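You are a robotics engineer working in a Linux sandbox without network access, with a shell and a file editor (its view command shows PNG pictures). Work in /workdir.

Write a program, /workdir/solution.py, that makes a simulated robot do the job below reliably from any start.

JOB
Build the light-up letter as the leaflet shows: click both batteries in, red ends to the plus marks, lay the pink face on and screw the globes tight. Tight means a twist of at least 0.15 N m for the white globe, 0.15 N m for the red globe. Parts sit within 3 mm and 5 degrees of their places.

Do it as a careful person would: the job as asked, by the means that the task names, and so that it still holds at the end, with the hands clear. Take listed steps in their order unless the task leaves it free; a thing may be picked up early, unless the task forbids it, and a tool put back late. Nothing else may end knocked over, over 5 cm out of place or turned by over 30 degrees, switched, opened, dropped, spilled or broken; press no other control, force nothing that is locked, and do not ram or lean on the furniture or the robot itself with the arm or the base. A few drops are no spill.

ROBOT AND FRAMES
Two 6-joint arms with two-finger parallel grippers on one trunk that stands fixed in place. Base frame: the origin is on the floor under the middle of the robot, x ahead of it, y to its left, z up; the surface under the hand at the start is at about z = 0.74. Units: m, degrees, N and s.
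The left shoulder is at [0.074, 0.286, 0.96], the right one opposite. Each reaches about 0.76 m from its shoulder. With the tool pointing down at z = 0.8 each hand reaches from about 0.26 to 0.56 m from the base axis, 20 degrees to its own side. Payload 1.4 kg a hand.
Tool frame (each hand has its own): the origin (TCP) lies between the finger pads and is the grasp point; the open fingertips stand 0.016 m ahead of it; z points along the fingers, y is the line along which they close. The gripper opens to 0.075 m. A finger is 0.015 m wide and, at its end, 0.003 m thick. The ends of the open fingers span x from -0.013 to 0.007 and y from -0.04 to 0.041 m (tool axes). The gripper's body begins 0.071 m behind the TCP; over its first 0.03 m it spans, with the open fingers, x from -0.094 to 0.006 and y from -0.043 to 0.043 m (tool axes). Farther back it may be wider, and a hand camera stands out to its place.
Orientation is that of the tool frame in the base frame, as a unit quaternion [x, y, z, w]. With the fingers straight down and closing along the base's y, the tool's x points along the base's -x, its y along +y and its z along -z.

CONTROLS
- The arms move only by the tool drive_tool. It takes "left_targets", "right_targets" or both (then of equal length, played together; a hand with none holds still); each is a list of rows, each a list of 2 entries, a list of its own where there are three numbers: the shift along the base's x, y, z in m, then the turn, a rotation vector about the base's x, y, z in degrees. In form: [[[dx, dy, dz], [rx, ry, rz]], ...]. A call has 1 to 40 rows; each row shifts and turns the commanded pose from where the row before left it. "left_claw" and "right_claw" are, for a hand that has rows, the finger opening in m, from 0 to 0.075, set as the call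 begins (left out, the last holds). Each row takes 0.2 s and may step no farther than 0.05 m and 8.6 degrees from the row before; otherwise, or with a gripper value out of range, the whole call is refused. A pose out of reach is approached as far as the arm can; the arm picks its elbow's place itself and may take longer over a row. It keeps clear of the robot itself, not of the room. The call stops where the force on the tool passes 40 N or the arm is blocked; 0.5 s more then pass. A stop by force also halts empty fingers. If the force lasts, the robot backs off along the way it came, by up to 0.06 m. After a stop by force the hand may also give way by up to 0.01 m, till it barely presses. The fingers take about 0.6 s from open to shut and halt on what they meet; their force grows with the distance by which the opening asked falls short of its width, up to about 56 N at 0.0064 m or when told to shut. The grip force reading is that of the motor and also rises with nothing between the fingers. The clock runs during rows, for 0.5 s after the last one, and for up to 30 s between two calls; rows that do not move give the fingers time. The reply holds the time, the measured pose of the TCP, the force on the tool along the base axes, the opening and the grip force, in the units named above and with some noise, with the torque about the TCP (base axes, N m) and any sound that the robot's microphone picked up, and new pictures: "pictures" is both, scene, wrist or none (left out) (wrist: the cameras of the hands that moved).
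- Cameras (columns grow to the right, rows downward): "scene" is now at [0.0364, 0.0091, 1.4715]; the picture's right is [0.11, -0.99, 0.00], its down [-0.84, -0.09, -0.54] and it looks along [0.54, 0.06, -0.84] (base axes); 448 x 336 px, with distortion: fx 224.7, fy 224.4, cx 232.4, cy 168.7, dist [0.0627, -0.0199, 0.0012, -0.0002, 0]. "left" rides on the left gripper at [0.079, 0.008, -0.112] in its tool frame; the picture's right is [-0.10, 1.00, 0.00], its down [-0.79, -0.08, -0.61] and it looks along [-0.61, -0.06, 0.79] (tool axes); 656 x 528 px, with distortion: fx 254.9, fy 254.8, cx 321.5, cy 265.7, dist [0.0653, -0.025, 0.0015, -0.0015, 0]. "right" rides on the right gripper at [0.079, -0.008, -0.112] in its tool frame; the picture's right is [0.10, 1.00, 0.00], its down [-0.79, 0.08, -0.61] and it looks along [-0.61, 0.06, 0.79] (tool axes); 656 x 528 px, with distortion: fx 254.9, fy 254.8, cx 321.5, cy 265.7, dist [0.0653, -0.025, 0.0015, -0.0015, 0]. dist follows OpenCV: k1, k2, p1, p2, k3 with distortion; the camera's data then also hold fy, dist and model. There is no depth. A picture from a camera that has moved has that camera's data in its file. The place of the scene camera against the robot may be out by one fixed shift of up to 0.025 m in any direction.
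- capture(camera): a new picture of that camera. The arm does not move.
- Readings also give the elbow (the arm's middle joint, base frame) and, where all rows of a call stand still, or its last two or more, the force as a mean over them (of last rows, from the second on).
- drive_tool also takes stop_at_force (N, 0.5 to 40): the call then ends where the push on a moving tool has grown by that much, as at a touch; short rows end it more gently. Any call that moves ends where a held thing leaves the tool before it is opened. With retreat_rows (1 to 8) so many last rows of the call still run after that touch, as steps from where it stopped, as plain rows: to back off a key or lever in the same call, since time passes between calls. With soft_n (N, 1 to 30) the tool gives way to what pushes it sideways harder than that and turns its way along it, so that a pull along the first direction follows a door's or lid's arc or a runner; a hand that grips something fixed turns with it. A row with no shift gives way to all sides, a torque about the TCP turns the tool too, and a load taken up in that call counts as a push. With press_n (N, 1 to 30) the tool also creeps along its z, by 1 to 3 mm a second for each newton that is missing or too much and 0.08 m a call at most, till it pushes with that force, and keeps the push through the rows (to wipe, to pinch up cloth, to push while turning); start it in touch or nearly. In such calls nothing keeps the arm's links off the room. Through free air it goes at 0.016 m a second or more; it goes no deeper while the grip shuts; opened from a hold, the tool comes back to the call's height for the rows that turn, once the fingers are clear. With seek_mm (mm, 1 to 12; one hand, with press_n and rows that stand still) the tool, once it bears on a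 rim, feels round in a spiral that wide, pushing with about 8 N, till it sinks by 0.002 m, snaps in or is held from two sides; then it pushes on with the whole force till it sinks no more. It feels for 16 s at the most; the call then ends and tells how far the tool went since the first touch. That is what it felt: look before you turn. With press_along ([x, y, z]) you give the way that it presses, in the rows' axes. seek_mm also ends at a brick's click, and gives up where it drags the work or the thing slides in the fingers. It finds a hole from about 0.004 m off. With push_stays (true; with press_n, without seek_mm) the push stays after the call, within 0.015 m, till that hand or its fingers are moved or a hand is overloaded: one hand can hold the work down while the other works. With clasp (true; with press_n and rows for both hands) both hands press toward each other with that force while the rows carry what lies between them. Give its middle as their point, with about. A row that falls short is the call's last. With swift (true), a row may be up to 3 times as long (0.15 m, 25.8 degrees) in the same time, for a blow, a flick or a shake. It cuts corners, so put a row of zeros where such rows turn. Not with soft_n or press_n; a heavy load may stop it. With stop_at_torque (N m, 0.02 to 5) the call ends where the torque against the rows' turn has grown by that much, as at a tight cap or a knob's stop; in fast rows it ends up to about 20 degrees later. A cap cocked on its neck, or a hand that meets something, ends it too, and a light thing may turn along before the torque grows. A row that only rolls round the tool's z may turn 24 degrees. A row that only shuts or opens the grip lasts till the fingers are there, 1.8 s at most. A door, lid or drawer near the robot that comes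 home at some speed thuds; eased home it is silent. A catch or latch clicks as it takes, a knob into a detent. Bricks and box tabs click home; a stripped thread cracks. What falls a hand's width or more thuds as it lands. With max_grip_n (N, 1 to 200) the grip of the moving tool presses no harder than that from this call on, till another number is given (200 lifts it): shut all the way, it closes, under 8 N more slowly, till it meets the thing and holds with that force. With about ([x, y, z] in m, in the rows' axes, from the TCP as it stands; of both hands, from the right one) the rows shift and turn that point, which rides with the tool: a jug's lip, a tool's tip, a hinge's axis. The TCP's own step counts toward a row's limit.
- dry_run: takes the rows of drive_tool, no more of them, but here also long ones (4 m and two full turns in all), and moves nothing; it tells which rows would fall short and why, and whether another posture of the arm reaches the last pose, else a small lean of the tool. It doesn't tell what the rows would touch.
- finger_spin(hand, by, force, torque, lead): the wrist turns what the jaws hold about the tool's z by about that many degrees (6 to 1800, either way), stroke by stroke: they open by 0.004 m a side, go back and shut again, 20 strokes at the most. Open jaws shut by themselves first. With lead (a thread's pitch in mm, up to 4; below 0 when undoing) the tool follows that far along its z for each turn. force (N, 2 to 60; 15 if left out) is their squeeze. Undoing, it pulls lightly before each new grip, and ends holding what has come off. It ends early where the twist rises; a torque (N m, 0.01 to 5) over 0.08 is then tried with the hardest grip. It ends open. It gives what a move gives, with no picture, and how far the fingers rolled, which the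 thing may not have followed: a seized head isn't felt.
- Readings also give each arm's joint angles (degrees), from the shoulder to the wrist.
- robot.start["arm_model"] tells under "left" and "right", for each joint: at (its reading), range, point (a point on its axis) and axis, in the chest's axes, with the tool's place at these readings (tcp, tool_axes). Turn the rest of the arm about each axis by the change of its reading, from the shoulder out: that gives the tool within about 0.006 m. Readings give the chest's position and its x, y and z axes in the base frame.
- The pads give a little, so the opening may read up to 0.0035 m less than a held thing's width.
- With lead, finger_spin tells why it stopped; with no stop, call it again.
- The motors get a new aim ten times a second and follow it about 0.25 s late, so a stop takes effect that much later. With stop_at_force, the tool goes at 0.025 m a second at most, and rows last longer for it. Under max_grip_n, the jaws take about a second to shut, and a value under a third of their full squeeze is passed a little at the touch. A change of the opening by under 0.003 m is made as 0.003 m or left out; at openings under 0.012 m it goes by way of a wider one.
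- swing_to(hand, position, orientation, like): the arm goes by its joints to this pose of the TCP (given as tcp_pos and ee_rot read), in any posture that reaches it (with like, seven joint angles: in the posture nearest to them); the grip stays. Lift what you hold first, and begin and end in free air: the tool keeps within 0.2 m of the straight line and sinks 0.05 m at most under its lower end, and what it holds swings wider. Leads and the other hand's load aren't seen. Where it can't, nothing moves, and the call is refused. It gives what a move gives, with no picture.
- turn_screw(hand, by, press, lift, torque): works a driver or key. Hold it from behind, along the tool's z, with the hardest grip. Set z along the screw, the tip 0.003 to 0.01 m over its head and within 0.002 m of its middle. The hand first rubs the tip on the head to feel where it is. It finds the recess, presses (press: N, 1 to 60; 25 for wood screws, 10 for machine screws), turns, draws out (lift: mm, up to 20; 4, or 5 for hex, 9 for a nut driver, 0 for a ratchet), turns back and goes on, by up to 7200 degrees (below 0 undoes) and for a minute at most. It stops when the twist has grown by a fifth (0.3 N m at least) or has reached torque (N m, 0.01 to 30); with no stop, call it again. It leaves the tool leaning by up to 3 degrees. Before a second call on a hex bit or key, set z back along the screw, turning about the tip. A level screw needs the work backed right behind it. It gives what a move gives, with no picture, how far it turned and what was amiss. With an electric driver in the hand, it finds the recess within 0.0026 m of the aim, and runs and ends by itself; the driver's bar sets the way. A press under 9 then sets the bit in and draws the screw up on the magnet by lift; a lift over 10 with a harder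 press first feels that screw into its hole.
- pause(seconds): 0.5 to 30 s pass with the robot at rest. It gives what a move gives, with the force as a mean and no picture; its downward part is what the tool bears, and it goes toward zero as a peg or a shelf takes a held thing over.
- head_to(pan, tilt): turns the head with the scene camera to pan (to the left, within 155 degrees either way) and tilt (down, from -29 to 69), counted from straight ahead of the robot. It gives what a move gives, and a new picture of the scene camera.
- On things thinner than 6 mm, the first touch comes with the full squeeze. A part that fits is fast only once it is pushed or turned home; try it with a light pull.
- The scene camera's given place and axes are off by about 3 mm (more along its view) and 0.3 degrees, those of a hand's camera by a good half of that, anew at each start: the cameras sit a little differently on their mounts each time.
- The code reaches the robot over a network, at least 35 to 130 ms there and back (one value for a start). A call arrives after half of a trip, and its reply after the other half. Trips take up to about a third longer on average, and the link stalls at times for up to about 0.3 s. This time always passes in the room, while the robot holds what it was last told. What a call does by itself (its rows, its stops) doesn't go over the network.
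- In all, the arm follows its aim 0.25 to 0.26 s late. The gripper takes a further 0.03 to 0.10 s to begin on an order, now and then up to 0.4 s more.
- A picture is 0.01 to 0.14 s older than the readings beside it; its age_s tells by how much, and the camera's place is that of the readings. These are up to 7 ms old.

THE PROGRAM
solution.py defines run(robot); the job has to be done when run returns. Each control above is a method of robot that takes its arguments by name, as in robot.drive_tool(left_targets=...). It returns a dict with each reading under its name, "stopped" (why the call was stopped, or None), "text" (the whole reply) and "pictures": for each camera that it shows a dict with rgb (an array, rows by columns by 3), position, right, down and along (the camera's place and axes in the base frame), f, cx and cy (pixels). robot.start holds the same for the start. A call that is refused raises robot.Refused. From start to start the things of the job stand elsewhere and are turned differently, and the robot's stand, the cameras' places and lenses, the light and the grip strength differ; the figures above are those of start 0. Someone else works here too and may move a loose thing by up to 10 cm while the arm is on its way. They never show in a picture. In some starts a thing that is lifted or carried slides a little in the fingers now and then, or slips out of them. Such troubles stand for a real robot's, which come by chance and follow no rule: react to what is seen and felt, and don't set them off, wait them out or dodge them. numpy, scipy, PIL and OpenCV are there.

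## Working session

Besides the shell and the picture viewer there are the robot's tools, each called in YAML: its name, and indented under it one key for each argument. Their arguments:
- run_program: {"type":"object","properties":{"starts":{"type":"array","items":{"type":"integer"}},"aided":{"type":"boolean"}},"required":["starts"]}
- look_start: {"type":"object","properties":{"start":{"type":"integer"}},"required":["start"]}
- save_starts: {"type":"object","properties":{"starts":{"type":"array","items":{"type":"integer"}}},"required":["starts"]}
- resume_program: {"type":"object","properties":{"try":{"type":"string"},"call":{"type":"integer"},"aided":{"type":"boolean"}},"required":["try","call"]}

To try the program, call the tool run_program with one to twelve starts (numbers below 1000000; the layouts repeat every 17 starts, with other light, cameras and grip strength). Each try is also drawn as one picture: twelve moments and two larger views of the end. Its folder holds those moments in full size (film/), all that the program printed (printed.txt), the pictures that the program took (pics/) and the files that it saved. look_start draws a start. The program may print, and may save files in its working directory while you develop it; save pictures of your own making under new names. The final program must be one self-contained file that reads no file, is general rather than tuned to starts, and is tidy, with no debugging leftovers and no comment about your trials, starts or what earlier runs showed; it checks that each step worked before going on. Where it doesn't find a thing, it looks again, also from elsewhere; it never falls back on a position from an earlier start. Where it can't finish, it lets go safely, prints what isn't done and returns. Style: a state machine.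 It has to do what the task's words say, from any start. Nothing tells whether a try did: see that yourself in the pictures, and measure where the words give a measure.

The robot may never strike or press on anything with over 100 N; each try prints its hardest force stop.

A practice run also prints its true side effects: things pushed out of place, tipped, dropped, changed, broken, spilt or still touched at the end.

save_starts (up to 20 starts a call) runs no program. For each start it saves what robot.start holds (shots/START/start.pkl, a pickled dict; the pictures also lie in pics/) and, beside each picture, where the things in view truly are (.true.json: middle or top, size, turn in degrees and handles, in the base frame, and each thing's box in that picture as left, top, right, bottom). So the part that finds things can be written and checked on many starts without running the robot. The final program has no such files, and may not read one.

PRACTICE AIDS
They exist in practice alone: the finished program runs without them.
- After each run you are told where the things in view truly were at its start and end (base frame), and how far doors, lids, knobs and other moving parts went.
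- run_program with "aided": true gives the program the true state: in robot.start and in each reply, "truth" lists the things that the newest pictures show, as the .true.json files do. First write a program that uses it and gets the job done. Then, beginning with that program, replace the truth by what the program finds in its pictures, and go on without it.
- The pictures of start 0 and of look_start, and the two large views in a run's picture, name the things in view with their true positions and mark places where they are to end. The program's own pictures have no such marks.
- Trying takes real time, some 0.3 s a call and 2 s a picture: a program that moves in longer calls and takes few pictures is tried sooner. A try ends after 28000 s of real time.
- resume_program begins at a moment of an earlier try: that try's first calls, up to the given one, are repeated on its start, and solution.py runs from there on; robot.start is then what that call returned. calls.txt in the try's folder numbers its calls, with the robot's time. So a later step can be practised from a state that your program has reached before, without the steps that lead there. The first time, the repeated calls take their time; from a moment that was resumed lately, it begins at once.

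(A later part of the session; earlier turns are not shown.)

```bash
cd /workdir && wc -l src/*.py && cat src/a_*.py src/d_*.py
```

```text
  129 src/a_geometry.py
  146 src/b_models.py
  114 src/c_view.py
  148 src/d_arm.py
  129 src/e_search.py
  155 src/f_rig.py
  297 src/g_bench.py
  213 src/h_plan.py
  456 src/i_job.py
 1787 total
"""Builds the light-up letter: batteries, face, white globes, red globes.

Everything is planned in the kit frame: its origin lies on the work board under
the middle of the J's bend, x runs along the stem and z points up.  Poses are
4 x 4 matrices, lengths metres and angles radians unless said otherwise.
"""
from itertools import product

import cv2
import numpy as np
from scipy.linalg import block_diag
from scipy.ndimage import gaussian_filter1d
from scipy.optimize import linear_sum_assignment
from scipy.spatial.transform import Rotation

# ---------------------------------------------------------------- the kit

BOARD = (-0.0977, 0.2011, 0.3797)          # near edge, far edge, half width
BOARD_THICK = 0.009
# Blocks glued to the board (x from, x to, y from, y to, height): the shell's chocks and the face's rests.
BLOCKS = np.array([[29, 152, -91, -80, 6], [91, 152, -24, -13, 6], [-91, -80, -23, 23, 6], [-6, 22, 80, 91, 6],
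                   [183, 194, -74, -30, 6], [112, 124, 186, 220, 9], [33, 45, 186, 220, 9],
                   [-42, -30, 205, 233, 9], [-38, -26, 280, 308, 9]]) / 1000
OUTER, INNER = 0.0791, 0.0248              # radii of the J's bend
STEM_END, HOOK_END = 0.1821, 0.0220
WALL, RIM = 0.0037, 0.0252
FACE_THICK, FACE_SEAT = 0.008, 0.0256
POSTS = np.array([[0.160, -0.052], [0.080, -0.052], [0.0, -0.052], [-0.052, 0.0], [0.0, 0.052]])
POST_COLOURS = ("white", "red", "white", "red", "white")    # as on the leaflet
THREAD_RADIUS, THREAD_TOP, POST_TOP = 0.005, 0.043, 0.049
HOLE_RADIUS = 0.00527
HOLDERS = np.array([[0.120, -0.052], [0.040, -0.052]])
BED, PLUS_OFFSET = 0.0073, 0.011
CELL_RADIUS, CELL_CAP = 0.0071, 0.0047                      # the cap is the bare end at its foot
CELL_FOOT, CELL_BAND, CELL_HEAD = -0.025, 0.0074, 0.0238    # blue from foot to band, then red
GLOBE_RADIUS, GLOBE_HEIGHT = 0.01675, 0.021                 # height of its middle over its foot

# Outline of one finger (tool axes, y counted outward from the pad).
FINGER = np.array([[-45.79, 2.13, -29.72], [-17.64, 0.22, 1.28], [-4.95, 0.27, 15.63],
                   [5.57, 0.40, 15.92], [5.96, 2.85, 15.22], [6.17, 7.51, -11.99],
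                   [6.01, 23.58, -49.97], [3.87, 25.14, -68.28]]) / 1000
FINGER_TIP = 0.016

UP = np.array([0.0, 0.0, 1.0])
DEG = np.pi / 180


# ---------------------------------------------------------------- geometry

def rot(vector):
    return cv2.Rodrigues(np.array(vector, float))[0]


def rotvec(matrix):
    return cv2.Rodrigues(np.ascontiguousarray(matrix[:3, :3]))[0].ravel()


def unit(vector):
    return vector / np.maximum(np.linalg.norm(vector, axis=-1, keepdims=True), 1e-12)


def wrap(angle):
    return (angle + np.pi) % (2 * np.pi) - np.pi


def pose_of(place=(0, 0, 0), axes=None):
    pose = np.eye(4)
    pose[:3, 3] = place
    if axes is not None:
        pose[:3, :3] = axes
    return pose


def inverse(pose):
    return pose_of(-pose[:3, :3].T @ pose[:3, 3], pose[:3, :3].T)


def apply(pose, points):
    return np.asarray(points) @ pose[:3, :3].T + pose[:3, 3]


def moved(pose, step):
    """Shifts a pose by step[:3] and turns it about its own origin by step[3:]."""
    return pose_of(pose[:3, 3] + step[:3], rot(step[3:]) @ pose[:3, :3])


def gap(first, second):
    """The step that takes the first pose to the second."""
    return np.r_[second[:3, 3] - first[:3, 3], rotvec(second[:3, :3] @ first[:3, :3].T)]


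def raised(pose, height):
    return pose_of(pose[:3, 3] + UP * height, pose[:3, :3])


def spun(pose, middle, angle):
    """Turns a pose about the upright line through a point."""
    turn = rot(UP * angle)
    return pose_of(middle + turn @ (pose[:3, 3] - middle), turn @ pose[:3, :3])


def heading_of(vector):
    return np.arctan2(vector[1], vector[0])


def heading(pose):
    return heading_of(pose[:, 0])


def bearing_of(tool):
    return np.arctan2(-tool[0, 1], tool[1, 1])


def lean_of(tool):
    return np.arctan2(-tool[2, 0], -tool[2, 2])


def tool_axes(bearing, lean):
    """Fingers down, leaning forward along a bearing, closing level and across it."""
    return rot(UP * bearing) @ rot([0, -lean, 0]) @ np.diag([-1.0, 1.0, -1.0])


def spread(shift, turn, frame=np.eye(4)):
    """Information matrix of a pose known to within these sigmas (mm, degrees) along a frame's axes."""
    sigmas = np.r_[np.broadcast_to(shift, 3) / 1000, np.broadcast_to(turn, 3) * DEG]
    axes = np.kron(np.eye(2), frame[:3, :3])
    return axes @ np.diag(sigmas ** -2.0) @ axes.T


# ---------------------------------------------------------------- arms

JOINTS = [0, 1, 3, 4, 5, 6]                                   # the third reading is a dummy
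FRICTION = np.array([0.28, 0.52, 0.52, 0.50, 0.20, 0.30]) * DEG    # a moving joint's lag
PLAY = np.array([0.12, 0.06, 0.06, 0.12, 0.20, 0.20]) * DEG
STIFFNESS = np.array([80.0, 80.0, 80.0, 10.0, 10.0, 10.0])         # N m for each radian of lag
LINK_MASSES = np.array([0, 1.0, 1.0, 0.4, 0.3, 0.8])
GIVE = np.array([0, 0.08, 0.08, 0.28, 0.30, 0.05]) * DEG      # of the gears, for each N m


class Arm:
    """Kinematics of one arm, and a Kalman filter for what its readings miss.

    The state is the kit's place and heading, the joints' zero errors, their
    give under gravity and their play of the moment.
    """

    def __init__(self, start, side):
        model, chest = start["arm_model"][side], np.array(start["chest position"])
        self.side = side
        self.zero = np.array(model["at"])[JOINTS] * DEG
        self.limits = np.array(model["range"], float)[JOINTS] * DEG
        self.limits[2, 0] = 20 * DEG                          # short of a straight elbow
        self.pivots = np.array(model["point"])[JOINTS] + chest
        self.axes = unit(np.array(model["axis"], float)[JOINTS])
        axes = Rotation.from_matrix(np.transpose(model["tool_axes"])).as_matrix()
        self.rest = pose_of(model["tcp"] + chest, axes)
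        self.state = np.r_[np.zeros(10), GIVE, np.zeros(6)]
        self.covariance = np.diag(np.r_[0.03, 0.03, 0.006, 3 * DEG, np.array([1, 1, 1, 2, 2, 3]) * DEG,
                                        0.6 * GIVE + 1e-6, PLAY] ** 2)
        self.joints = self.zero
        self.read(start)
        self.aim = self.chain(self.joints)[0]                 # the pose last commanded
        self.bias = np.zeros(6)                               # what a command has to make up for
        self.push = 0                                         # the downward force last commanded
        self.mount = inverse(self.chain(self.joints)[0]) @ View(start["pictures"][side]).pose
        self.load, self.placed = None, False                  # what it holds; whether it has seen the kit

    def chain(self, joints):
        """The tool's pose in the base frame, its Jacobian and the joints' places."""
        turn, shift, pivots, axes = np.eye(3), np.zeros(3), [], []
        for pivot, axis, angle in zip(self.pivots, self.axes, joints - self.zero):
            pivots.append(turn @ pivot + shift)
            axes.append(turn @ axis)
            step = rot(axes[-1] * angle)
            turn, shift = step @ turn, step @ (shift - pivots[-1]) + pivots[-1]
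        pose, pivots, axes = pose_of(shift, turn) @ self.rest, np.array(pivots), np.array(axes)
        return pose, np.vstack([np.cross(axes, pose[:3, 3] - pivots).T, axes.T]), pivots

    def read(self, reply):
        """Takes in a reply; the finer reading of the TCP sharpens the joints' readings."""
        joints = np.array(reply[self.side + "_joint angles"])[JOINTS] * DEG
        pose, jacobian, _ = self.chain(joints)
        slope = jacobian[:3] / 1e-4
        miss = (reply[self.side + "_tcp_pos"] - pose[:3, 3]) / 1e-4
        joints = joints + np.linalg.solve(slope.T @ slope + np.eye(6) / 5e-4 ** 2, slope.T @ miss)
        keep = np.r_[np.ones(16), np.exp(-np.abs(joints - self.joints) / (4 * DEG))]
        self.state = self.state * keep
        self.covariance = self.covariance * np.outer(keep, keep)
        self.covariance[16:, 16:] += np.diag((1 - keep[16:] ** 2) * PLAY ** 2)
        self.joints, self.width = joints, reply[self.side + "_width"]
        self.grip = reply[self.side + "_gripper_force"]
        self.force = np.array(reply.get(self.side + "_mean force", reply[self.side + "_wrist_force"]))
        self.moment = np.array(reply[self.side + "_moment"])

    def weight(self, joints):
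        """The torque of gravity on each joint."""
        pose, jacobian, pivots = self.chain(joints)
        middles = (pivots + np.vstack([pivots[1:], pose[:3, 3]])) / 2
        mass = np.cumsum(LINK_MASSES[::-1])[::-1]
        moment = np.cumsum((LINK_MASSES[:, None] * middles)[::-1], 0)[::-1] - mass[:, None] * pivots
        return (np.cross(moment, -9.81 * UP) * jacobian[3:].T).sum(1)

    def error(self, joints):
        return self.state[4:10] + self.state[10:16] * self.weight(joints) + self.state[16:]

    @property
    def kit(self):
        return pose_of(self.state[:3], rot(UP * self.state[3]))

    def tool(self, joints=None):
        """Where the tool truly is, in the kit frame."""
        joints = self.joints if joints is None else joints
        return inverse(self.kit) @ self.chain(joints + self.error(joints))[0]

    def solve(self, target, seed=None, margin=1.5 * DEG):
        """The readings at which the tool truly has this pose, or None if out of reach."""
        goal, scale = self.kit @ target, np.array([1, 1, 1, 0.3, 0.3, 0.3])
        if seed is None:
            azimuth, mirror = heading_of(goal[:2, 3] - self.pivots[0, :2]), self.axes[0, 2]
            roll = np.clip(mirror * wrap(azimuth - bearing_of(goal)), *self.limits[5])
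            seed = [mirror * azimuth, 40 * DEG, 80 * DEG, 60 * DEG - lean_of(goal), 90 * DEG, roll]
        joints, last = np.array(seed), np.inf
        for _ in range(30):
            pose, jacobian, _ = self.chain(joints)
            miss, slope = gap(pose, goal) * scale, jacobian * scale[:, None]
            if np.linalg.norm(miss) < 2e-5:
                joints = joints - self.error(joints)
                inside = np.minimum(joints - self.limits[:, 0], self.limits[:, 1] - joints)
                return joints if inside.min() > margin and self.clears_trunk(goal) else None
            if np.linalg.norm(miss) > 0.97 * last:
                return None
            last = np.linalg.norm(miss)
            step = np.linalg.solve(slope.T @ slope + 1e-5 * np.eye(6), slope.T @ miss)
            joints = joints + step * min(1, 0.4 / np.abs(step).max())
            joints = np.clip(joints, self.limits[:, 0], self.limits[:, 1])
        return None

    def clears_trunk(self, goal):
        eye = apply(goal, self.mount[:3, 3])
        return (goal[0, 3] > 0.235 or goal[2, 3] > 0.9) and (eye[0] > 0.2 or eye[2] > 0.88)

    def outward(self, place):
        """The bearing from the shoulder to a place in the kit frame."""
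        return heading_of(place[:2] - apply(inverse(self.kit), self.pivots[0])[:2])

    def bearing_down(self, joints, force):
        """The command under which the tool, held at these joints, presses straight down."""
        return joints - force * self.chain(joints)[1][2] / STIFFNESS

    def camera_slope(self):
        """How the camera's pose in the kit frame depends on the state."""
        pose, jacobian, _ = self.chain(self.joints + self.error(self.joints))
        eye, back = apply(pose, self.mount[:3, 3]), self.kit[:3, :3].T
        shift = jacobian[:3] + np.cross(jacobian[3:].T, eye - pose[:3, 3]).T
        by_joint = np.vstack([back @ shift, back @ jacobian[3:]])
        by_kit = np.zeros((6, 4))
        by_kit[:3, :3] = -back
        by_kit[:, 3] = -np.r_[np.cross(UP, apply(inverse(self.kit), eye)), UP]
        return np.c_[by_kit, by_joint, by_joint * self.weight(self.joints), by_joint]

    def camera_doubt(self):
        slope = self.camera_slope()
        return slope @ self.covariance @ slope.T + np.diag([2e-4] * 3 + [5e-4] * 3) ** 2

    def loosen(self, shift, turn):
        """Allows that the kit has moved by about so much."""
        self.covariance = self.covariance + np.diag(np.r_[shift, shift, shift / 2, turn, np.zeros(18)] ** 2)

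    def learn(self, camera, information):
        """Takes in the camera pose that a fit reached from this arm's own estimate."""
        slope, doubt = self.camera_slope(), self.camera_doubt()
        gain = self.covariance @ slope.T @ np.linalg.inv(doubt)
        for _ in range(2):
            self.state = self.state + gain @ gap(self.tool() @ self.mount, camera)
        self.covariance = self.covariance - gain @ (doubt - np.linalg.inv(information)) @ gain.T
```

```bash
cd /workdir && cat src/f_*.py
```

```text
# ---------------------------------------------------------------- moving

ROW_TURN = 8.5 * DEG
PATIENCE = 8                # setbacks borne in one step of the job


class Setback(Exception):
    """A step did not work out."""


class Rig:
    """The robot, driven in joint space through its Cartesian rows."""

    def __init__(self, robot):
        self.robot, self.reply = robot, robot.start
        self.arms = {side: Arm(robot.start, side) for side in ("left", "right")}
        self.sounds = ""

    def take(self, reply):
        self.reply = reply
        self.sounds += "".join(text for text in reply["text"].splitlines() if text.startswith("heard"))
        for arm in self.arms.values():
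            arm.read(reply)
        return reply

    def play(self, arm, track=(), width=None, **options):
        """Commands these joint angles, one to a row.  Gives the reason of a stop, if any."""
        rows = []
        for joints in track:
            goal = arm.chain(joints)[0]
            way = gap(arm.aim, goal)
            for left in range(int(max(np.linalg.norm(way[:3]) / 0.045, np.linalg.norm(way[3:]) / ROW_TURN)), -1, -1):
                step = gap(arm.aim, goal) / (left + 1)
                shift, turn = np.round(step[:3], 4), np.round(step[3:] / DEG, 2)    # as the robot rounds them
                rows.append([shift.tolist(), turn.tolist()])
                arm.aim = moved(arm.aim, np.r_[shift, turn * DEG])
        rows = rows or [[[0, 0, 0], [0, 0, 0]]]
        if width is not None:
            options[arm.side + "_claw"] = float(width)
        for begin in range(0, len(rows), 40):
            options[arm.side + "_targets"] = rows[begin:begin + 40]
            reply = self.take(self.robot.drive_tool(**options))
            if reply["stopped"] or "out of reach" in reply["text"]:
                arm.aim = arm.chain(arm.joints)[0]
                return reply["stopped"] or "out of reach"
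        return None

    @staticmethod
    def track(arm, targets, pace=0.03):
        """The joint angles along straight lines from where the arm is through these poses."""
        joints, pose, track = arm.joints, arm.tool(), []
        for target in targets:
            step = gap(pose, target)
            count = int(max(np.linalg.norm(step[:3]) / pace, np.linalg.norm(step[3:]) / (8.2 * DEG))) + 1
            for k in range(1, count + 1):
                solved = arm.solve(moved(pose, step * k / count), joints)
                if solved is not None:
                    joints = solved
                    track.append(joints)
                elif k == count:
                    raise Setback("a pose is out of reach")
            pose = target
        return track

    @staticmethod
    def solve_all(arm, poses):
        """The joint angles for each of a row of poses that lie close together."""
        track = [arm.joints]
        for pose in poses:
            track.append(arm.solve(pose, track[-1]))
            if track[-1] is None:
                raise Setback("a pose is out of reach")
        return track[1:]

    def drive(self, arm, track, width=None, **options):
        arm.push = 0
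        stop = self.play(arm, [joints + arm.bias for joints in track], width, **options)
        if stop:
            raise Setback("the arm was stopped: " + str(stop))

    def move(self, arm, *targets, width=None, pace=0.03):
        self.drive(arm, self.track(arm, targets, pace), width)

    def work_fingers(self, arm, width, force=200):
        self.play(arm, width=width, max_grip_n=force)

    @staticmethod
    def wiggle(joints, size=1.0, count=8):
        """A dying swing of every joint, which leaves it in the middle of its friction."""
        sway = FRICTION * np.array([2.6, 1.9, -1.9, 1.9, 3.0, 3.0]) * size
        return [joints + sway * (-1) ** k * (1 - k / count) for k in range(count + 1)]

    def settle(self, arm, *targets, within=0.001, tries=5, pace=0.02):
        """Moves through free air to a pose, and closely as seen from above."""
        track = self.track(arm, targets, pace)
        goal = track[-1]
        for attempt in range(tries):
            self.drive(arm, track + self.wiggle(goal, (-1) ** attempt))
            arm.bias = arm.bias + np.clip(goal - arm.joints, -4 * DEG, 4 * DEG) * max(0.5 - 0.1 * attempt, 0.3)
            miss = gap(arm.tool(), targets[-1])[:3] * [1, 1, 0.4]
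            if np.linalg.norm(miss) < within:
                break
            track = []

    @staticmethod
    def lead(arm, track):
        """A short track, with those joints that have far to go led against their friction."""
        way = np.clip((track[-1] - arm.joints) / (2 * FRICTION), -1, 1)
        return [joints + 0.6 * way * FRICTION for joints in track]

    def descend(self, arm, target):
        """Goes down from a settled pose in two legs; the second makes up for what the first has missed."""
        track = self.lead(arm, self.track(arm, [raised(target, 0.003)], 0.005))
        self.drive(arm, track + track[-1:] * 4)
        self.drive(arm, [track[-1] + self.solve_all(arm, [target])[0] - arm.joints])

    def lift(self, arm, height):
        """Goes straight up by this much, or as far as the arm reaches.  Tells how far it trails."""
        for rise in np.arange(height, 0, -0.004):
            target = raised(arm.tool(), rise)
            if arm.solve(target, arm.joints) is not None:
                self.drive(arm, self.lead(arm, self.track(arm, [target], 0.005)))
                return gap(arm.tool(), target)[2]
        return 0

    def press(self, arm, *steps):
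        """Goes through (pose, force) steps, bearing down harder or less as it goes."""
        pose, force, poses, forces = arm.tool(), arm.push, [], []
        for target, push in steps:
            step = gap(pose, target)
            count = int(max(np.linalg.norm(step[:3]) / 0.004, np.linalg.norm(step[3:]) / (5 * DEG),
                            abs(push - force) / 2.5)) + 1
            for share in np.arange(1, count + 1) / count:
                poses.append(moved(pose, step * share))
                forces.append(force + (push - force) * share)
            pose, force = target, push
        self.drive(arm, list(map(arm.bearing_down, self.solve_all(arm, poses), forces)))
        arm.push = force

    def feel_down(self, arm):
        """Sinks until the tool or its load rests on something."""
        track = [arm.joints]
        for drop in np.arange(0.004, arm.tool()[2, 3], 0.004):
            joints = arm.solve(raised(arm.tool(), -drop), track[-1])
            track += [] if joints is None else [joints]
        for joints in track[1:]:
            self.drive(arm, [joints])
            if gap(arm.tool(joints), arm.tool())[2] > 0.010:
                break

    def relax(self, arm):
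        """Takes the load off whatever the tool is bearing on."""
        self.drive(arm, [arm.joints] * 2)
```

```bash
cd /workdir && cat src/h_*.py
```

```text
# ---------------------------------------------------------------- planning

LEANS = np.array([0, 10, 20, 30, 38, 45]) * DEG
OPENINGS = {"cell": 0.034, "face": 0.075, "white": 0.055, "red": 0.055}      # to take a part
PARTINGS = {"cell": 0.024, "face": 0.068, "white": 0.046, "red": 0.046}      # to let go of it
WIDTHS = {"cell": 0.0135, "face": 0.0535, "white": 0.0325, "red": 0.0325}    # as read when held
HOVERS = {"cell": 0.012, "face": 0.012, "white": 0.030, "red": 0.030}        # fingers clear of it
CELL_GRIPS = ((0, 0), (3, -0.011), (3, 0.011))                               # cost, place along it
# Grips on the face whose closing line passes near its centre of mass: cost, place, bearing.
FACE_GRIPS = ((0, (0.030, -0.052), 0), (1, (0.016, -0.052), 0), (2, (-0.0415, 0.0313), 53))
FACE_DEPTHS = ((0, 0.008), (1, 0.005), (2, 0.0025))                          # cost, reach below its middle
FACE_SPOTS = np.c_[(POSTS[1:] + POSTS[:-1]) / 2, np.full(4, FACE_THICK)]     # to press on, between the holes
GLOBE_IN_HAND = np.array([0, 0, 0.003])
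CELL_SEAT, GLOBE_START, GLOBE_SEAT = 0.0148, 0.0625, 0.0560                  # heights of their middles
CELL_TILT = 10 * DEG                                                         # a battery goes in blue end first
SPARE_SPOTS = ((0.085, 0.045), (0.0, 0.14), (0.0, -0.125))                   # bare places on the board
BACKDROP = BOARD[1] + 0.03                                                   # the leaflet leans back from here


def hand_shape(arm, width):
    """Points on the fingers, the gripper's body and the camera, each with the room it needs below."""
    points = []
    for side in (-1, 1):
        corners = finger_outline(width, side)
        rim = np.vstack([line(a, b, 6, 0)[:, :3] for a, b in zip(corners, corners[1:])])
        points += [np.c_[rim + [0, side * y, 0], np.zeros(len(rim))] for y in (0, 0.004)]
    body = lattice(((-0.044, 0), (0.051, 0.046)), -0.071, 0.01).reshape(-1, 3)
    camera = [apply(arm.mount, lattice(((0, 0), (0.022, 0.022)), z, 0.0105).reshape(-1, 3)) for z in (0.004, -0.022)]
    bulk = np.vstack([body] + camera)
    return np.vstack(points + [np.c_[bulk, np.full(len(bulk), 0.008)]])


def has_room(relief, shape, tool):
    points = apply(tool, shape[:, :3])
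    return (points @ [1, 0, -0.2]).max() < BACKDROP and (points[:, 2] - shape[:, 3] > relief.at(points)).all()


def pinch(point, bearing, lean, depth=0.004):
    """The tool pose whose pads are centred on a point and reach this far below it."""
    ahead, _, height = (FINGER @ tool_axes(0, lean).T).T
    tip = height.argmin()
    level = height[tip] + depth
    middle = (np.interp(level, height[tip::-1], ahead[tip::-1]) + np.interp(level, height[tip:], ahead[tip:])) / 2
    return pose_of(point - rot(UP * bearing) @ [middle, 0, level], tool_axes(bearing, lean))


def clasp(middle, bearing, lean):
    """The tool pose that holds a globe."""
    axes = tool_axes(bearing, lean)
    return pose_of(middle - axes @ GLOBE_IN_HAND, axes)


def grips(arm, part):
    """Tool poses that take a part where it lies, each with a cost, the best first."""
    middle, outward, options = part.pose[:3, 3], arm.outward(part.pose[:3, 3]), []
    for lean in LEANS:
        if part.kind == "cell":
            options += [(cost, pinch(apply(part.pose, [along, 0, 0]), heading(part.pose) + flip, lean))
                        for cost, along in CELL_GRIPS for flip in (0, np.pi)]
        elif part.kind == "face":
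            options += [(cost + more, part.pose @ pinch(np.r_[place, FACE_THICK / 2], way * DEG + flip, lean, depth))
                        for cost, place, way in FACE_GRIPS for more, depth in FACE_DEPTHS for flip in (0, np.pi)]
        else:
            options += [(0, clasp(middle, outward + turn * DEG, lean)) for turn in (0, -25, 25, -55, 55, -90, 90)]
    costs = [cost + abs(lean_of(tool) / DEG - 12) / 10 + abs(wrap(bearing_of(tool) - outward)) for cost, tool in options]
    return sorted(zip(costs, (tool for _, tool in options)), key=lambda option: option[0])


def strain(arm, tool, rise):
    """The cost of the arm's posture at a pose; infinite if it cannot come down to it."""
    joints = arm.solve(tool, margin=5 * DEG)
    if joints is None or arm.solve(raised(tool, rise), joints, 4 * DEG) is None:
        return np.inf
    return max(0, 50 - joints[2] / DEG) / 12 + abs(joints[5]) / 2


def sweep(arm, tool, middle, relief, most=110 * DEG):
    """The least and the greatest bearing to which the tool can be spun about a post."""
    shape, outward, ends = hand_shape(arm, PARTINGS["white"]), arm.outward(middle), []
    for way in (-1, 1):
        joints, end = None, None
        for bearing in outward + way * np.arange(0, most, 6 * DEG):
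            pose = spun(tool, middle, bearing - bearing_of(tool))
            joints = arm.solve(pose, joints, 6 * DEG)
            if joints is None or not has_room(relief, shape, pose):
                break
            end = bearing
        ends.append(end)
    return (outward, outward) if None in ends else tuple(ends)


def cheapest(options, complaint):
    """The rest of that option whose first entry is the least."""
    best = min(options, key=lambda option: option[0], default=[np.inf])
    if best[0] == np.inf:
        raise Setback(complaint)
    return best[1:]


class Plan:
    """How one arm is to take a part and where it is to put it."""

    def __init__(self, cost, arm, part, grip, opening, goal, seat):
        self.cost, self.arm, self.part, self.opening, self.goal, self.seat = cost, arm, part, opening, goal, seat
        self.grip = inverse(part.pose) @ grip                 # the tool's pose in the part's frame
        self.failed = False


class Planner(Bench):
    """Chooses arms, grips and places."""

    def __init__(self, robot):
        super().__init__(robot)
        self.mishaps = []                                     # the arm and its tool's pose at each recent setback

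    def stigma(self, arm, tool):
        """The cost of holding the tool much as it was held when something went wrong."""
        return 2 * sum(other is arm and abs(lean_of(pose) - lean_of(tool)) < 5 * DEG for other, pose in self.mishaps)

    def seat_pose(self, kind, seat):
        if kind == "face":
            return pose_of(UP * FACE_SEAT)
        if kind == "cell":
            return pose_of(np.r_[HOLDERS[seat], CELL_SEAT], rot(UP * np.arccos(self.plus_ends[seat])))
        return pose_of(np.r_[POSTS[seat], GLOBE_START])

    def feasible_grips(self, arm, part):
        relief, options = self.relief(without=part), []
        shut = hand_shape(arm, WIDTHS[part.kind] - 0.003)
        wide, narrow = (np.vstack([shut, hand_shape(arm, widths[part.kind])]) for widths in (OPENINGS, PARTINGS))
        for cost, tool in grips(arm, part):
            cost += self.stigma(arm, tool)
            if has_room(relief, wide, tool):
                options.append((cost + strain(arm, tool, 0.04), tool, OPENINGS[part.kind]))
            elif has_room(relief, narrow, tool):
                options.append((cost + strain(arm, tool, 0.04) + 2, tool, PARTINGS[part.kind]))
        return sorted((option for option in options if option[0] < np.inf), key=lambda option: option[0])

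    def placing(self, arm, part, grip, goal, relief):
        """The cost of putting a part held like this at a goal, and the goal with its heading settled."""
        tool = goal @ inverse(part.pose) @ grip
        if part.kind in POST_COLOURS:
            low, high = sweep(arm, tool, goal[:3, 3], relief, 45 * DEG)
            if high - low < 20 * DEG:
                return np.inf, goal
            goal = spun(goal, goal[:3, 3], (low + 3 * high) / 4 - bearing_of(tool))
            tool = goal @ inverse(part.pose) @ grip
        tools = [tool]
        if part.kind == "cell":
            tools.append(goal @ pose_of(UP * 0.008, rot([0, -CELL_TILT, 0])) @ inverse(goal) @ tool)
        shape = hand_shape(arm, PARTINGS[part.kind])
        return max(strain(arm, tool, 0.04) if has_room(relief, shape, tool) else np.inf for tool in tools), goal

    def best_plan(self, part, options, goal, seat=None):
        best, relief = Plan(np.inf, None, part, part.pose, 0, goal, seat), self.relief(without=part)
        for arm, feasible in options.items():
            for cost, grip, opening in feasible:
                if cost < best.cost:
                    more, settled = self.placing(arm, part, grip, goal, relief)
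                    if cost + more < best.cost:
                        best = Plan(cost + more, arm, part, grip, opening, settled, seat)
        return best

    def next_plan(self, kind):
        """Shares the loose parts of a kind out among its free seats and gives the first move."""
        parts, seats = self.loose(kind), self.free_seats(kind)
        options = [{arm: self.feasible_grips(arm, part) for arm in self.arms.values()} for part in parts]
        plans = [[self.best_plan(part, feasible, self.seat_pose(kind, seat), seat)
                  for part, feasible in zip(parts, options)] for seat in seats]
        pairs = zip(*linear_sum_assignment([[min(plan.cost, 100) for plan in row] for row in plans]))
        for seat, part in pairs:
            if plans[seat][part].arm:
                return plans[seat][part]
        return self.relay_plan(parts, options)

    def relay_plan(self, parts, options):
        """A move to a clear spot of the board, for parts that no single grip brings to a seat."""
        self.mishaps.append((None, None))
        for part, feasible in zip(parts, options):
            relief = self.relief(without=part)
            for spot, turn in product(SPARE_SPOTS, (0, 90, -90)):
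                goal = pose_of(np.r_[spot, RESTING[part.kind]], rot(UP * turn * DEG))
                under = relief.at(apply(goal, 1.3 * np.vstack(part.hulls())))
                if np.abs(under).max() < 0.001 and np.abs(gap(part.pose, goal)).max() > 0.03:
                    plan = self.best_plan(part, feasible, goal)
                    if plan.arm and len(self.mishaps) < PATIENCE:
                        return plan
        raise Setback("no way was found to bring a part to its place")

    def screwing(self, globe):
        """The arm, the lean and the range of bearings that turn a globe best."""
        middle, relief, options = globe.pose[:3, 3], self.relief(without=globe), []
        for arm in self.arms.values():
            for lean in LEANS:
                tool = clasp(middle, arm.outward(middle), lean)
                low, high = sweep(arm, tool, middle, relief, 92 * DEG)
                if high - low > 20 * DEG and strain(arm, tool, 0.03) < np.inf:
                    cost = low - high + 1.5 * lean + 0.6 * (arm is not self.arm) + self.stigma(arm, tool) / 2
                    options.append((cost, arm, lean, low, high))
        return cheapest(options, "a globe cannot be reached")

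    def poking(self, spot):
        """The arm and the tool pose with which the shut fingertips best touch a spot."""
        relief, options = self.relief(), []
        for arm in self.arms.values():
            for lean in LEANS:
                tool = pinch(spot, arm.outward(spot), lean, 0)
                if has_room(relief, hand_shape(arm, 0), raised(tool, 0.002)):
                    options.append((strain(arm, tool, 0.04) + 3 * lean + (arm is not self.arm), arm, tool))
        return cheapest(options, "a part cannot be pressed down")
```

```bash
cd /workdir && cat src/i_*.py
```

```text
# ---------------------------------------------------------------- skills

# Views over the left half of the board, mirrored for the right: place, turn and lean of the hand.
SURVEY = (((-0.02, 0.16, 0.19), 0, 0), ((0.03, 0.03, 0.13), -40, 25), ((0.04, 0.05, 0.11), 25, 25))
TOUR = (((-0.04, 0.28, 0.17), 0, 0), ((0.06, 0.26, 0.15), -35, 10), ((0.06, 0.22, 0.15), 40, 10),
        ((-0.05, 0.08, 0.17), 0, 0), ((0.08, 0.06, 0.15), 0, 10), ((-0.02, 0.18, 0.17), 90, 0))


class Worker(Planner):
    """The moves that the states share."""

    def safe_height(self):
        return self.relief().heights.max() + 0.045

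    def aloft(self, arm, pose, height=None):
        """The pose at the height for travel, drawn toward the shoulder as far as reach demands."""
        pose = raised(pose, max(0, (height or self.safe_height()) - pose[2, 3]))
        outward = arm.outward(pose[:3, 3])
        for axes in (pose[:3, :3], tool_axes(outward, max(lean_of(pose), 0))):
            for back in np.arange(0, 0.15, 0.01):
                drawn = pose_of(pose[:3, 3] - rot(UP * outward) @ [back, 0, 0], axes)
                if arm.solve(drawn, margin=3 * DEG) is not None:
                    return drawn
        return pose

    def travel(self, arm, pose, width=None):
        """Goes up, over and to a stop above a pose."""
        if self.arm not in (None, arm):
            self.park(self.arm)
        self.arm = arm
        if arm.tool()[2, 3] < self.safe_height() - 0.01:
            self.move(arm, self.aloft(arm, arm.tool()), pace=0.015)
        self.move(arm, self.aloft(arm, pose), width=width)

    def park(self, arm):
        outside = 0.40 if arm.side == "left" else -0.40
        rest = inverse(arm.kit) @ pose_of([0.33, outside, 0.97], tool_axes(0, 10 * DEG))
        self.move(arm, self.aloft(arm, arm.tool(), 0.16), rest)

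    def view_from(self, arm, place, turn, lean):
        """Looks at that hand's half of the board and notes what is there."""
        mirror = 1 if arm.side == "left" else -1
        place = np.array(place) * [1, mirror, 1]
        self.travel(arm, pose_of(place, tool_axes(arm.outward(place) + mirror * turn * DEG, lean * DEG)), 0.075)
        self.look_round(arm)

    def look_round(self, arm):
        view = self.look(arm)
        if view.placed:
            self.scan(view)

    def confirm(self, arm, part):
        """Looks at a loose part, and strikes it off the list if it is not there."""
        if not self.refit(self.look(arm), part):
            self.parts.remove(part)
            raise Setback("the " + NAMES[part.kind] + " is no longer where it was")

    def holds(self, arm, kind):
        return abs(arm.width - WIDTHS[kind]) < 0.0035

    def watch_load(self, arm):
        """Makes sure that the part is still in the fingers, and finds how it sits there."""
        view = self.look(arm)
        if not self.holds(arm, arm.load.kind):
            raise Setback("the " + NAMES[arm.load.kind] + " has left the fingers")
        return self.refit_held(view, arm)

    def load_height(self, arm):
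        return (arm.tool() @ arm.load.in_hand)[2, 3]

    def let_go(self, arm):
        part = arm.load
        self.relax(arm)
        part.pose = arm.tool() @ part.in_hand
        self.work_fingers(arm, PARTINGS[part.kind])
        part.in_hand = arm.load = None

    def poke(self, spot, force):
        """Presses a spot down with the shut fingertips, rubbing a little."""
        arm, tool = self.poking(spot)
        self.travel(arm, tool, 0)
        self.look(arm)
        self.settle(arm, raised(tool, 0.008))
        self.press(arm, (tool, 0), *[(moved(tool, np.r_[along, 0, -0.002, 0, 0, 0]), force)
                                     for along in (0, 0.003, -0.003)])
        self.relax(arm)
        self.lift(arm, 0.03)
        self.work_fingers(arm, OPENINGS["cell"])

    def circle(self, arm, middle, lean, last):
        """The track that takes the fingers round a globe to a bearing."""
        first = self.bearing_at(arm, middle)
        bearings = np.linspace(first, last, int(abs(last - first) / (8.2 * DEG)) + 2)
        return self.solve_all(arm, [clasp(middle, bearing, lean) for bearing in bearings[1:]])

    @staticmethod
    def bearing_at(arm, middle):
        """The tool's bearing, counted without a jump on either side of the way outward."""
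        outward = arm.outward(middle)
        return outward + wrap(bearing_of(arm.tool()) - outward)


# ---------------------------------------------------------------- the job

TIGHT = 0.22                # N m by which the twist has to grow; the task asks for 0.15
SCREW_GRIP = 26             # N; the pads slip long before a thread could strip
THREAD_TURN = 1100 * DEG    # from a globe's first bite to its seat


class Job(Worker):
    """The state machine.  Each state is a method that returns the next state."""

    def __init__(self, robot):
        super().__init__(robot)
        self.plan = self.turning = None
        self.presses = 0                                      # on the part last brought

    def run(self):
        state = self.find_kit
        while state:
            try:
                state = state()
            except (Setback, self.robot.Refused) as setback:
                print("Setback:", setback)
                self.mishaps.append((self.arm, self.arm and self.arm.tool()))
                excess = len(self.mishaps) - PATIENCE
                state = self.recover if excess < 0 else self.give_up if excess < 3 else None
        self.report()

    def report(self):
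        missing = ["%d x %s not built in" % (len(self.free_seats(kind)), NAMES[kind])
                   for kind in KINDS if self.free_seats(kind)]
        missing += ["a %s not tight" % NAMES[globe.kind] for globe in self.slack_globes()]
        print("Not done: " + ", ".join(missing) if missing else "Done.")

    def tool_for(self, along=0.0, up=0.0, tilt=0.0):
        """Where the tool has to be to bring its load to the plan's goal, or thus far off it."""
        return self.plan.goal @ pose_of([along, 0, up], rot([0, -tilt, 0])) @ inverse(self.plan.part.in_hand)

    def built_in(self, part, seat):
        part.seat, part.pose = seat, self.seat_pose(part.kind, seat)
        if part.kind not in POST_COLOURS:
            self.mishaps.clear()

    def all_found(self, kind):
        return len(self.loose(kind)) >= len(self.free_seats(kind)) and (kind != "cell" or all(self.plus_ends))

    # -- states: finding things

    def find_kit(self):
        """Finds the board with the head camera; after a setback, with the arms aside and the head turned."""
        pictures = [self.robot.start["pictures"]["scene"]]
        if self.mishaps:
            for arm in self.arms.values():
                self.park(arm)
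            pictures = [self.take(self.robot.head_to(pan=pan, tilt=55))["pictures"]["scene"] for pan in (-25, 25, 0)]
        results = [seek_kit(View(picture), TABLE_HEIGHT + BOARD_THICK, WORKPLACE, np.arange(-40, 41, 4) * DEG)
                   for picture in pictures]
        found = best_poses(max(results, key=lambda result: result[0].max()), 0.3)
        if not found:
            raise Setback("the kit was not found")
        for arm in self.arms.values():
            if not arm.placed:
                arm.state[:4] = np.r_[found[0][:3, 3], heading(found[0])]
        return self.survey

    def survey(self):
        """Looks the kit over with each hand, which also teaches the arm where it truly is."""
        self.park(self.arms["right"])
        for arm in self.arms.values():
            for viewpoint in SURVEY:
                self.view_from(arm, *viewpoint)
            if not arm.placed:
                raise Setback("the kit is not where it seemed to be")
        return self.choose

    def choose(self):
        """Takes up the next step of the leaflet."""
        if self.slack_globes():
            return self.reach_globe
        if self.due() is None:
            return self.finish
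        if not self.all_found(self.due()):
            return self.search
        if self.due() == "face" and self.on_posts(self.loose("face")[0]):
            return self.check_face
        return self.make_plan

    def search(self):
        """Looks the bench over until all that the next step needs has been seen."""
        kind = self.due()
        for arm in sorted(self.arms.values(), key=lambda arm: arm is not self.arm):
            for viewpoint in TOUR:
                self.view_from(arm, *viewpoint)
                if self.all_found(kind):
                    return self.choose
        if self.loose(kind) and all(self.plus_ends):
            return self.make_plan
        self.mishaps += [(None, None)] * (PATIENCE // 2)      # a search in vain weighs more
        raise Setback("a " + NAMES[kind] + " or its place was not found")

    # -- states: fetching

    def make_plan(self):
        self.plan, self.presses = self.next_plan(self.due()), 0
        return self.approach

    def approach(self):
        """Goes above the part and makes sure that it still lies as planned for."""
        arm, part = self.plan.arm, self.plan.part
        planned = part.pose
        self.travel(arm, part.pose @ self.plan.grip, self.plan.opening)
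        self.look_round(arm)
        if part not in self.parts or np.linalg.norm(gap(planned, part.pose)[:3]) > 0.008:
            raise Setback("the " + NAMES[part.kind] + " is no longer where it was")
        return self.pick

    def pick(self):
        """Lines the fingers up by sight, goes down, shuts them and lifts."""
        arm, part = self.plan.arm, self.plan.part
        for _ in range(3):
            self.settle(arm, raised(part.pose @ self.plan.grip, HOVERS[part.kind]), within=0.0015, tries=3)
            self.confirm(arm, part)
            if np.linalg.norm(gap(arm.tool(), part.pose @ self.plan.grip)[:2]) < 0.0025:
                break
        self.descend(arm, part.pose @ self.plan.grip)
        self.work_fingers(arm, 0)
        if not self.holds(arm, part.kind):
            raise Setback("the fingers did not close on the " + NAMES[part.kind])
        part.take_up(arm)
        if self.lift(arm, 0.018) > 0.011:
            self.let_go(arm)
            raise Setback("the " + NAMES[part.kind] + " does not come up")
        return self.carry

    def carry(self):
        """Brings the part over its goal and lines it up."""
        arm, part = self.plan.arm, self.plan.part
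        ready = {"cell": (0.003, 0.024, CELL_TILT), "face": (0, 0.032)}.get(part.kind, (0, 0.015))
        self.travel(arm, self.tool_for(*ready))
        self.watch_load(arm)
        for _ in range(3):
            self.settle(arm, self.tool_for(*ready), tries=3)
            seen = self.watch_load(arm)
            if seen and np.linalg.norm(gap(arm.tool(), self.tool_for(*ready))[:2]) < 0.0017:
                break
        if self.plan.seat is None:
            return self.set_down
        if not seen:
            raise Setback("the " + NAMES[part.kind] + " does not sit in the fingers as it should")
        return {"cell": self.click_in, "face": self.lay_on}.get(part.kind, self.start_thread)

    def set_down(self):
        """Leaves the part at its goal, to be taken afresh."""
        arm = self.plan.arm
        self.press(arm, (self.tool_for(), 0), (self.tool_for(), 2))
        self.let_go(arm)
        self.lift(arm, 0.035)
        return self.choose

    # -- states: batteries

    def click_in(self):
        """Blue end first: down onto the clips, back against the end wall, level, and press."""
        arm = self.plan.arm
        self.sounds = ""
        landing = self.tool_for(0.003, 0.009, CELL_TILT)
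        self.press(arm, (landing, 0), (landing, 2.5), (self.tool_for(-0.0025, 0.009, CELL_TILT), 2.5),
                   (self.tool_for(-0.0015, 0.004), 3), (self.tool_for(-0.0005, 0.002), 11))
        if "snap" not in self.sounds:
            self.press(arm, *[(self.tool_for(along, 0.002), 15) for along in (0, 0.003, -0.003, 0)])
        self.let_go(arm)
        self.lift(arm, 0.028)
        return self.check_battery

    def check_battery(self):
        """The battery has to lie low in its holder, having snapped in or borne three presses."""
        cell, snapped = self.plan.part, "snap" in self.sounds
        seen = self.refit(self.look(self.arm), cell)
        near = seen and np.abs(gap(self.plan.goal, cell.pose)[:2]).max() < 0.006
        low = near and cell.pose[2, 3] < CELL_SEAT + 0.002
        if (snapped and not seen) or (low and (snapped or self.presses >= 3)):
            self.built_in(cell, self.plan.seat)
            return self.choose
        if near and self.presses < 3:
            return self.press_battery
        raise Setback("the battery did not click in")

    def press_battery(self):
        """Presses the battery home, toward its higher end."""
        pose = self.plan.part.pose
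        self.presses += 1
        self.poke(apply(pose, [np.clip(0.15 * pose[2, 0], -0.012, 0.012), 0, CELL_RADIUS]), 14)
        return self.check_battery

    # -- states: the face

    def lay_on(self):
        """Lowers the face over the posts until it, or the fingertips under it, meet the rim."""
        arm = self.plan.arm
        self.press(arm, (self.tool_for(up=0.002), 0), (self.tool_for(up=0.002), 4))
        if self.load_height(arm) > THREAD_TOP - 0.006:
            raise Setback("the face did not go over the posts")
        self.let_go(arm)
        self.lift(arm, 0.035)
        return self.check_face

    @staticmethod
    def on_posts(face):
        """Near its place and lower than the threads' tops, the face can only have the posts through it."""
        holes = apply(face.pose, np.c_[POSTS, np.zeros(len(POSTS))])
        return np.abs(holes[:, :2] - POSTS).max() < 0.008 and holes[:, 2].mean() < THREAD_TOP - 0.004

    def check_face(self):
        """The face has to lie on the rim all round."""
        face = self.loose("face")[0]
        self.confirm(self.arm, face)
        proud = apply(face.pose, FACE_SPOTS)[:, 2].max() - FACE_THICK - FACE_SEAT
        if not self.on_posts(face) or (proud > 0.004 and self.presses >= 3):
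            raise Setback("the face does not lie on the rim")
        if proud > 0.0028 and self.presses < 3:
            return self.press_face
        self.built_in(face, 0)
        return self.choose

    def press_face(self):
        """Presses the face down where it hangs highest on the posts."""
        spots = apply(self.loose("face")[0].pose, FACE_SPOTS)
        self.presses += 1
        self.poke(spots[spots[:, 2].argmax()], 8)
        self.view_from(self.arm, *SURVEY[1])
        return self.choose

    # -- states: globes

    def start_thread(self):
        """Sets the globe on its post and gives it a first turn under a light push."""
        arm, globe, middle = self.plan.arm, self.plan.part, self.plan.goal[:3, 3]
        tool = self.tool_for()
        self.press(arm, (tool, 0), (tool, 4))
        if self.load_height(arm) > GLOBE_START + 0.004:       # on the lamp's tip: feel round for the way down
            self.press(arm, *[(moved(tool, np.r_[rot(UP * angle) @ [0.004, 0, 0], 0, 0, 0]), 3)
                              for angle in np.arange(0, 361, 45) * DEG], (tool, 4))
        self.watch_load(arm)
        if np.abs(gap(arm.tool() @ globe.in_hand, self.plan.goal)[:3]).max() > 0.004:
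            raise Setback("the globe did not meet the thread")
        tool = self.tool_for()
        low, _ = sweep(arm, tool, middle, self.relief(), 70 * DEG)
        turns = np.arange(0, max(wrap(bearing_of(tool) - low), DEG), 4.5 * DEG)
        globe.seat = self.plan.seat
        self.press(arm, *[(spun(tool, middle, -turn), 5) for turn in turns])
        self.let_go(arm)
        self.built_in(globe, globe.seat)
        globe.turned = turns[-1]
        return self.reach_globe

    def reach_globe(self):
        """Chooses how to turn a globe that sits on its post, and puts the open fingers round it."""
        globe = self.slack_globes()[0]
        middle = globe.pose[:3, 3]
        arm, lean, _, _ = self.turning = self.screwing(globe)
        if np.linalg.norm(arm.tool()[:3, 3] - middle) > 0.012:
            tool = clasp(middle, arm.outward(middle), lean)
            self.travel(arm, tool, PARTINGS[globe.kind])
            self.look(arm)
            self.settle(arm, raised(tool, HOVERS[globe.kind]), within=0.0015, tries=3)
            self.look(arm)
            self.descend(arm, tool)
        return self.screw

    def screw(self):
        """Turns the globe clockwise, stroke by stroke, until it resists twice running."""
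        globe, (arm, lean, low, high) = self.slack_globes()[0], self.turning
        resisted, first, squeeze = 0, globe.turned, SCREW_GRIP + 6 * min(globe.attempts, 2)
        globe.attempts += 1
        while resisted < 2:
            if globe.turned - first > 1.5 * THREAD_TURN:
                raise Setback("the globe does not get tight")
            sunk = min(globe.turned / THREAD_TURN, 1) * (GLOBE_START - GLOBE_SEAT)
            middle = np.r_[POSTS[globe.seat], GLOBE_START - sunk]
            globe.pose = pose_of(middle)
            begin = np.clip(self.bearing_at(arm, middle) + 50 * DEG, min(low + 50 * DEG, high), high) if resisted else high
            self.drive(arm, self.circle(arm, middle, lean, begin))
            self.work_fingers(arm, 0, squeeze)
            if arm.width < GLOBE_RADIUS:
                self.parts.remove(globe)
                raise Setback("the globe is not on its post")
            if not self.holds(arm, globe.kind) or np.linalg.norm(gap(arm.tool(), globe.pose)[:2]) > 0.008:
                raise Setback("the fingers have lost the globe")
            push = 3 if globe.turned - first < 90 * DEG else 0
            track = [arm.bearing_down(joints, push) + arm.bias for joints in self.circle(arm, middle, lean, low)]
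            stop = self.play(arm, track, stop_at_torque=TIGHT)
            resisted = resisted + 1 if stop and "torque" in stop else 0
            globe.turned += begin - self.bearing_at(arm, middle)
            self.work_fingers(arm, PARTINGS[globe.kind])
        self.drive(arm, self.circle(arm, middle, lean, arm.outward(middle)))
        self.lift(arm, 0.03)
        return self.check_globe

    def check_globe(self):
        """A globe that resists has to be down on its seat."""
        globe = self.slack_globes()[0]
        height = self.globe_height(self.look(self.arm), globe)
        if globe.turned < 0.75 * THREAD_TURN if height is None else height > GLOBE_SEAT + 0.003:
            raise Setback("the globe resists before it is down")
        globe.tight = True
        self.mishaps.clear()
        return self.choose

    # -- states: ending and trouble

    def back_off(self, arm):
        """Goes up to the height for travel, keeping hold only of a part that is still free."""
        if arm.load and arm.load.seat is not None:
            self.let_go(arm)
        elif arm.load and not self.holds(arm, arm.load.kind):
            self.parts.remove(arm.load)
            arm.load = None
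        if not arm.load:
            self.work_fingers(arm, min(arm.width + 0.012, 0.075))
        self.lift(arm, np.clip(self.safe_height() - arm.tool()[2, 3], 0, 0.04))
        self.move(arm, self.aloft(arm, arm.tool()), pace=0.015)

    def recover(self):
        """Backs off after a setback.  A part still held is tried once more, and the next time put back."""
        if not all(arm.placed for arm in self.arms.values()):
            return self.find_kit
        self.back_off(self.arm)
        if not self.arm.load:
            self.look_round(self.arm)
            return self.choose
        if self.plan.failed:
            self.plan.goal, self.plan.seat = self.plan.part.pose, None
        self.plan.failed = True
        return self.carry

    def give_up(self):
        """Lowers what is held until it rests on something, lets go and clears the hands."""
        arm = self.arm
        if arm and arm.load and self.holds(arm, arm.load.kind):
            self.feel_down(arm)
            self.let_go(arm)
        if arm:
            self.back_off(arm)
        return self.finish

    def finish(self):
        if self.arm:
            self.park(self.arm)
        return None


def run(robot):
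    Job(robot).run()
```

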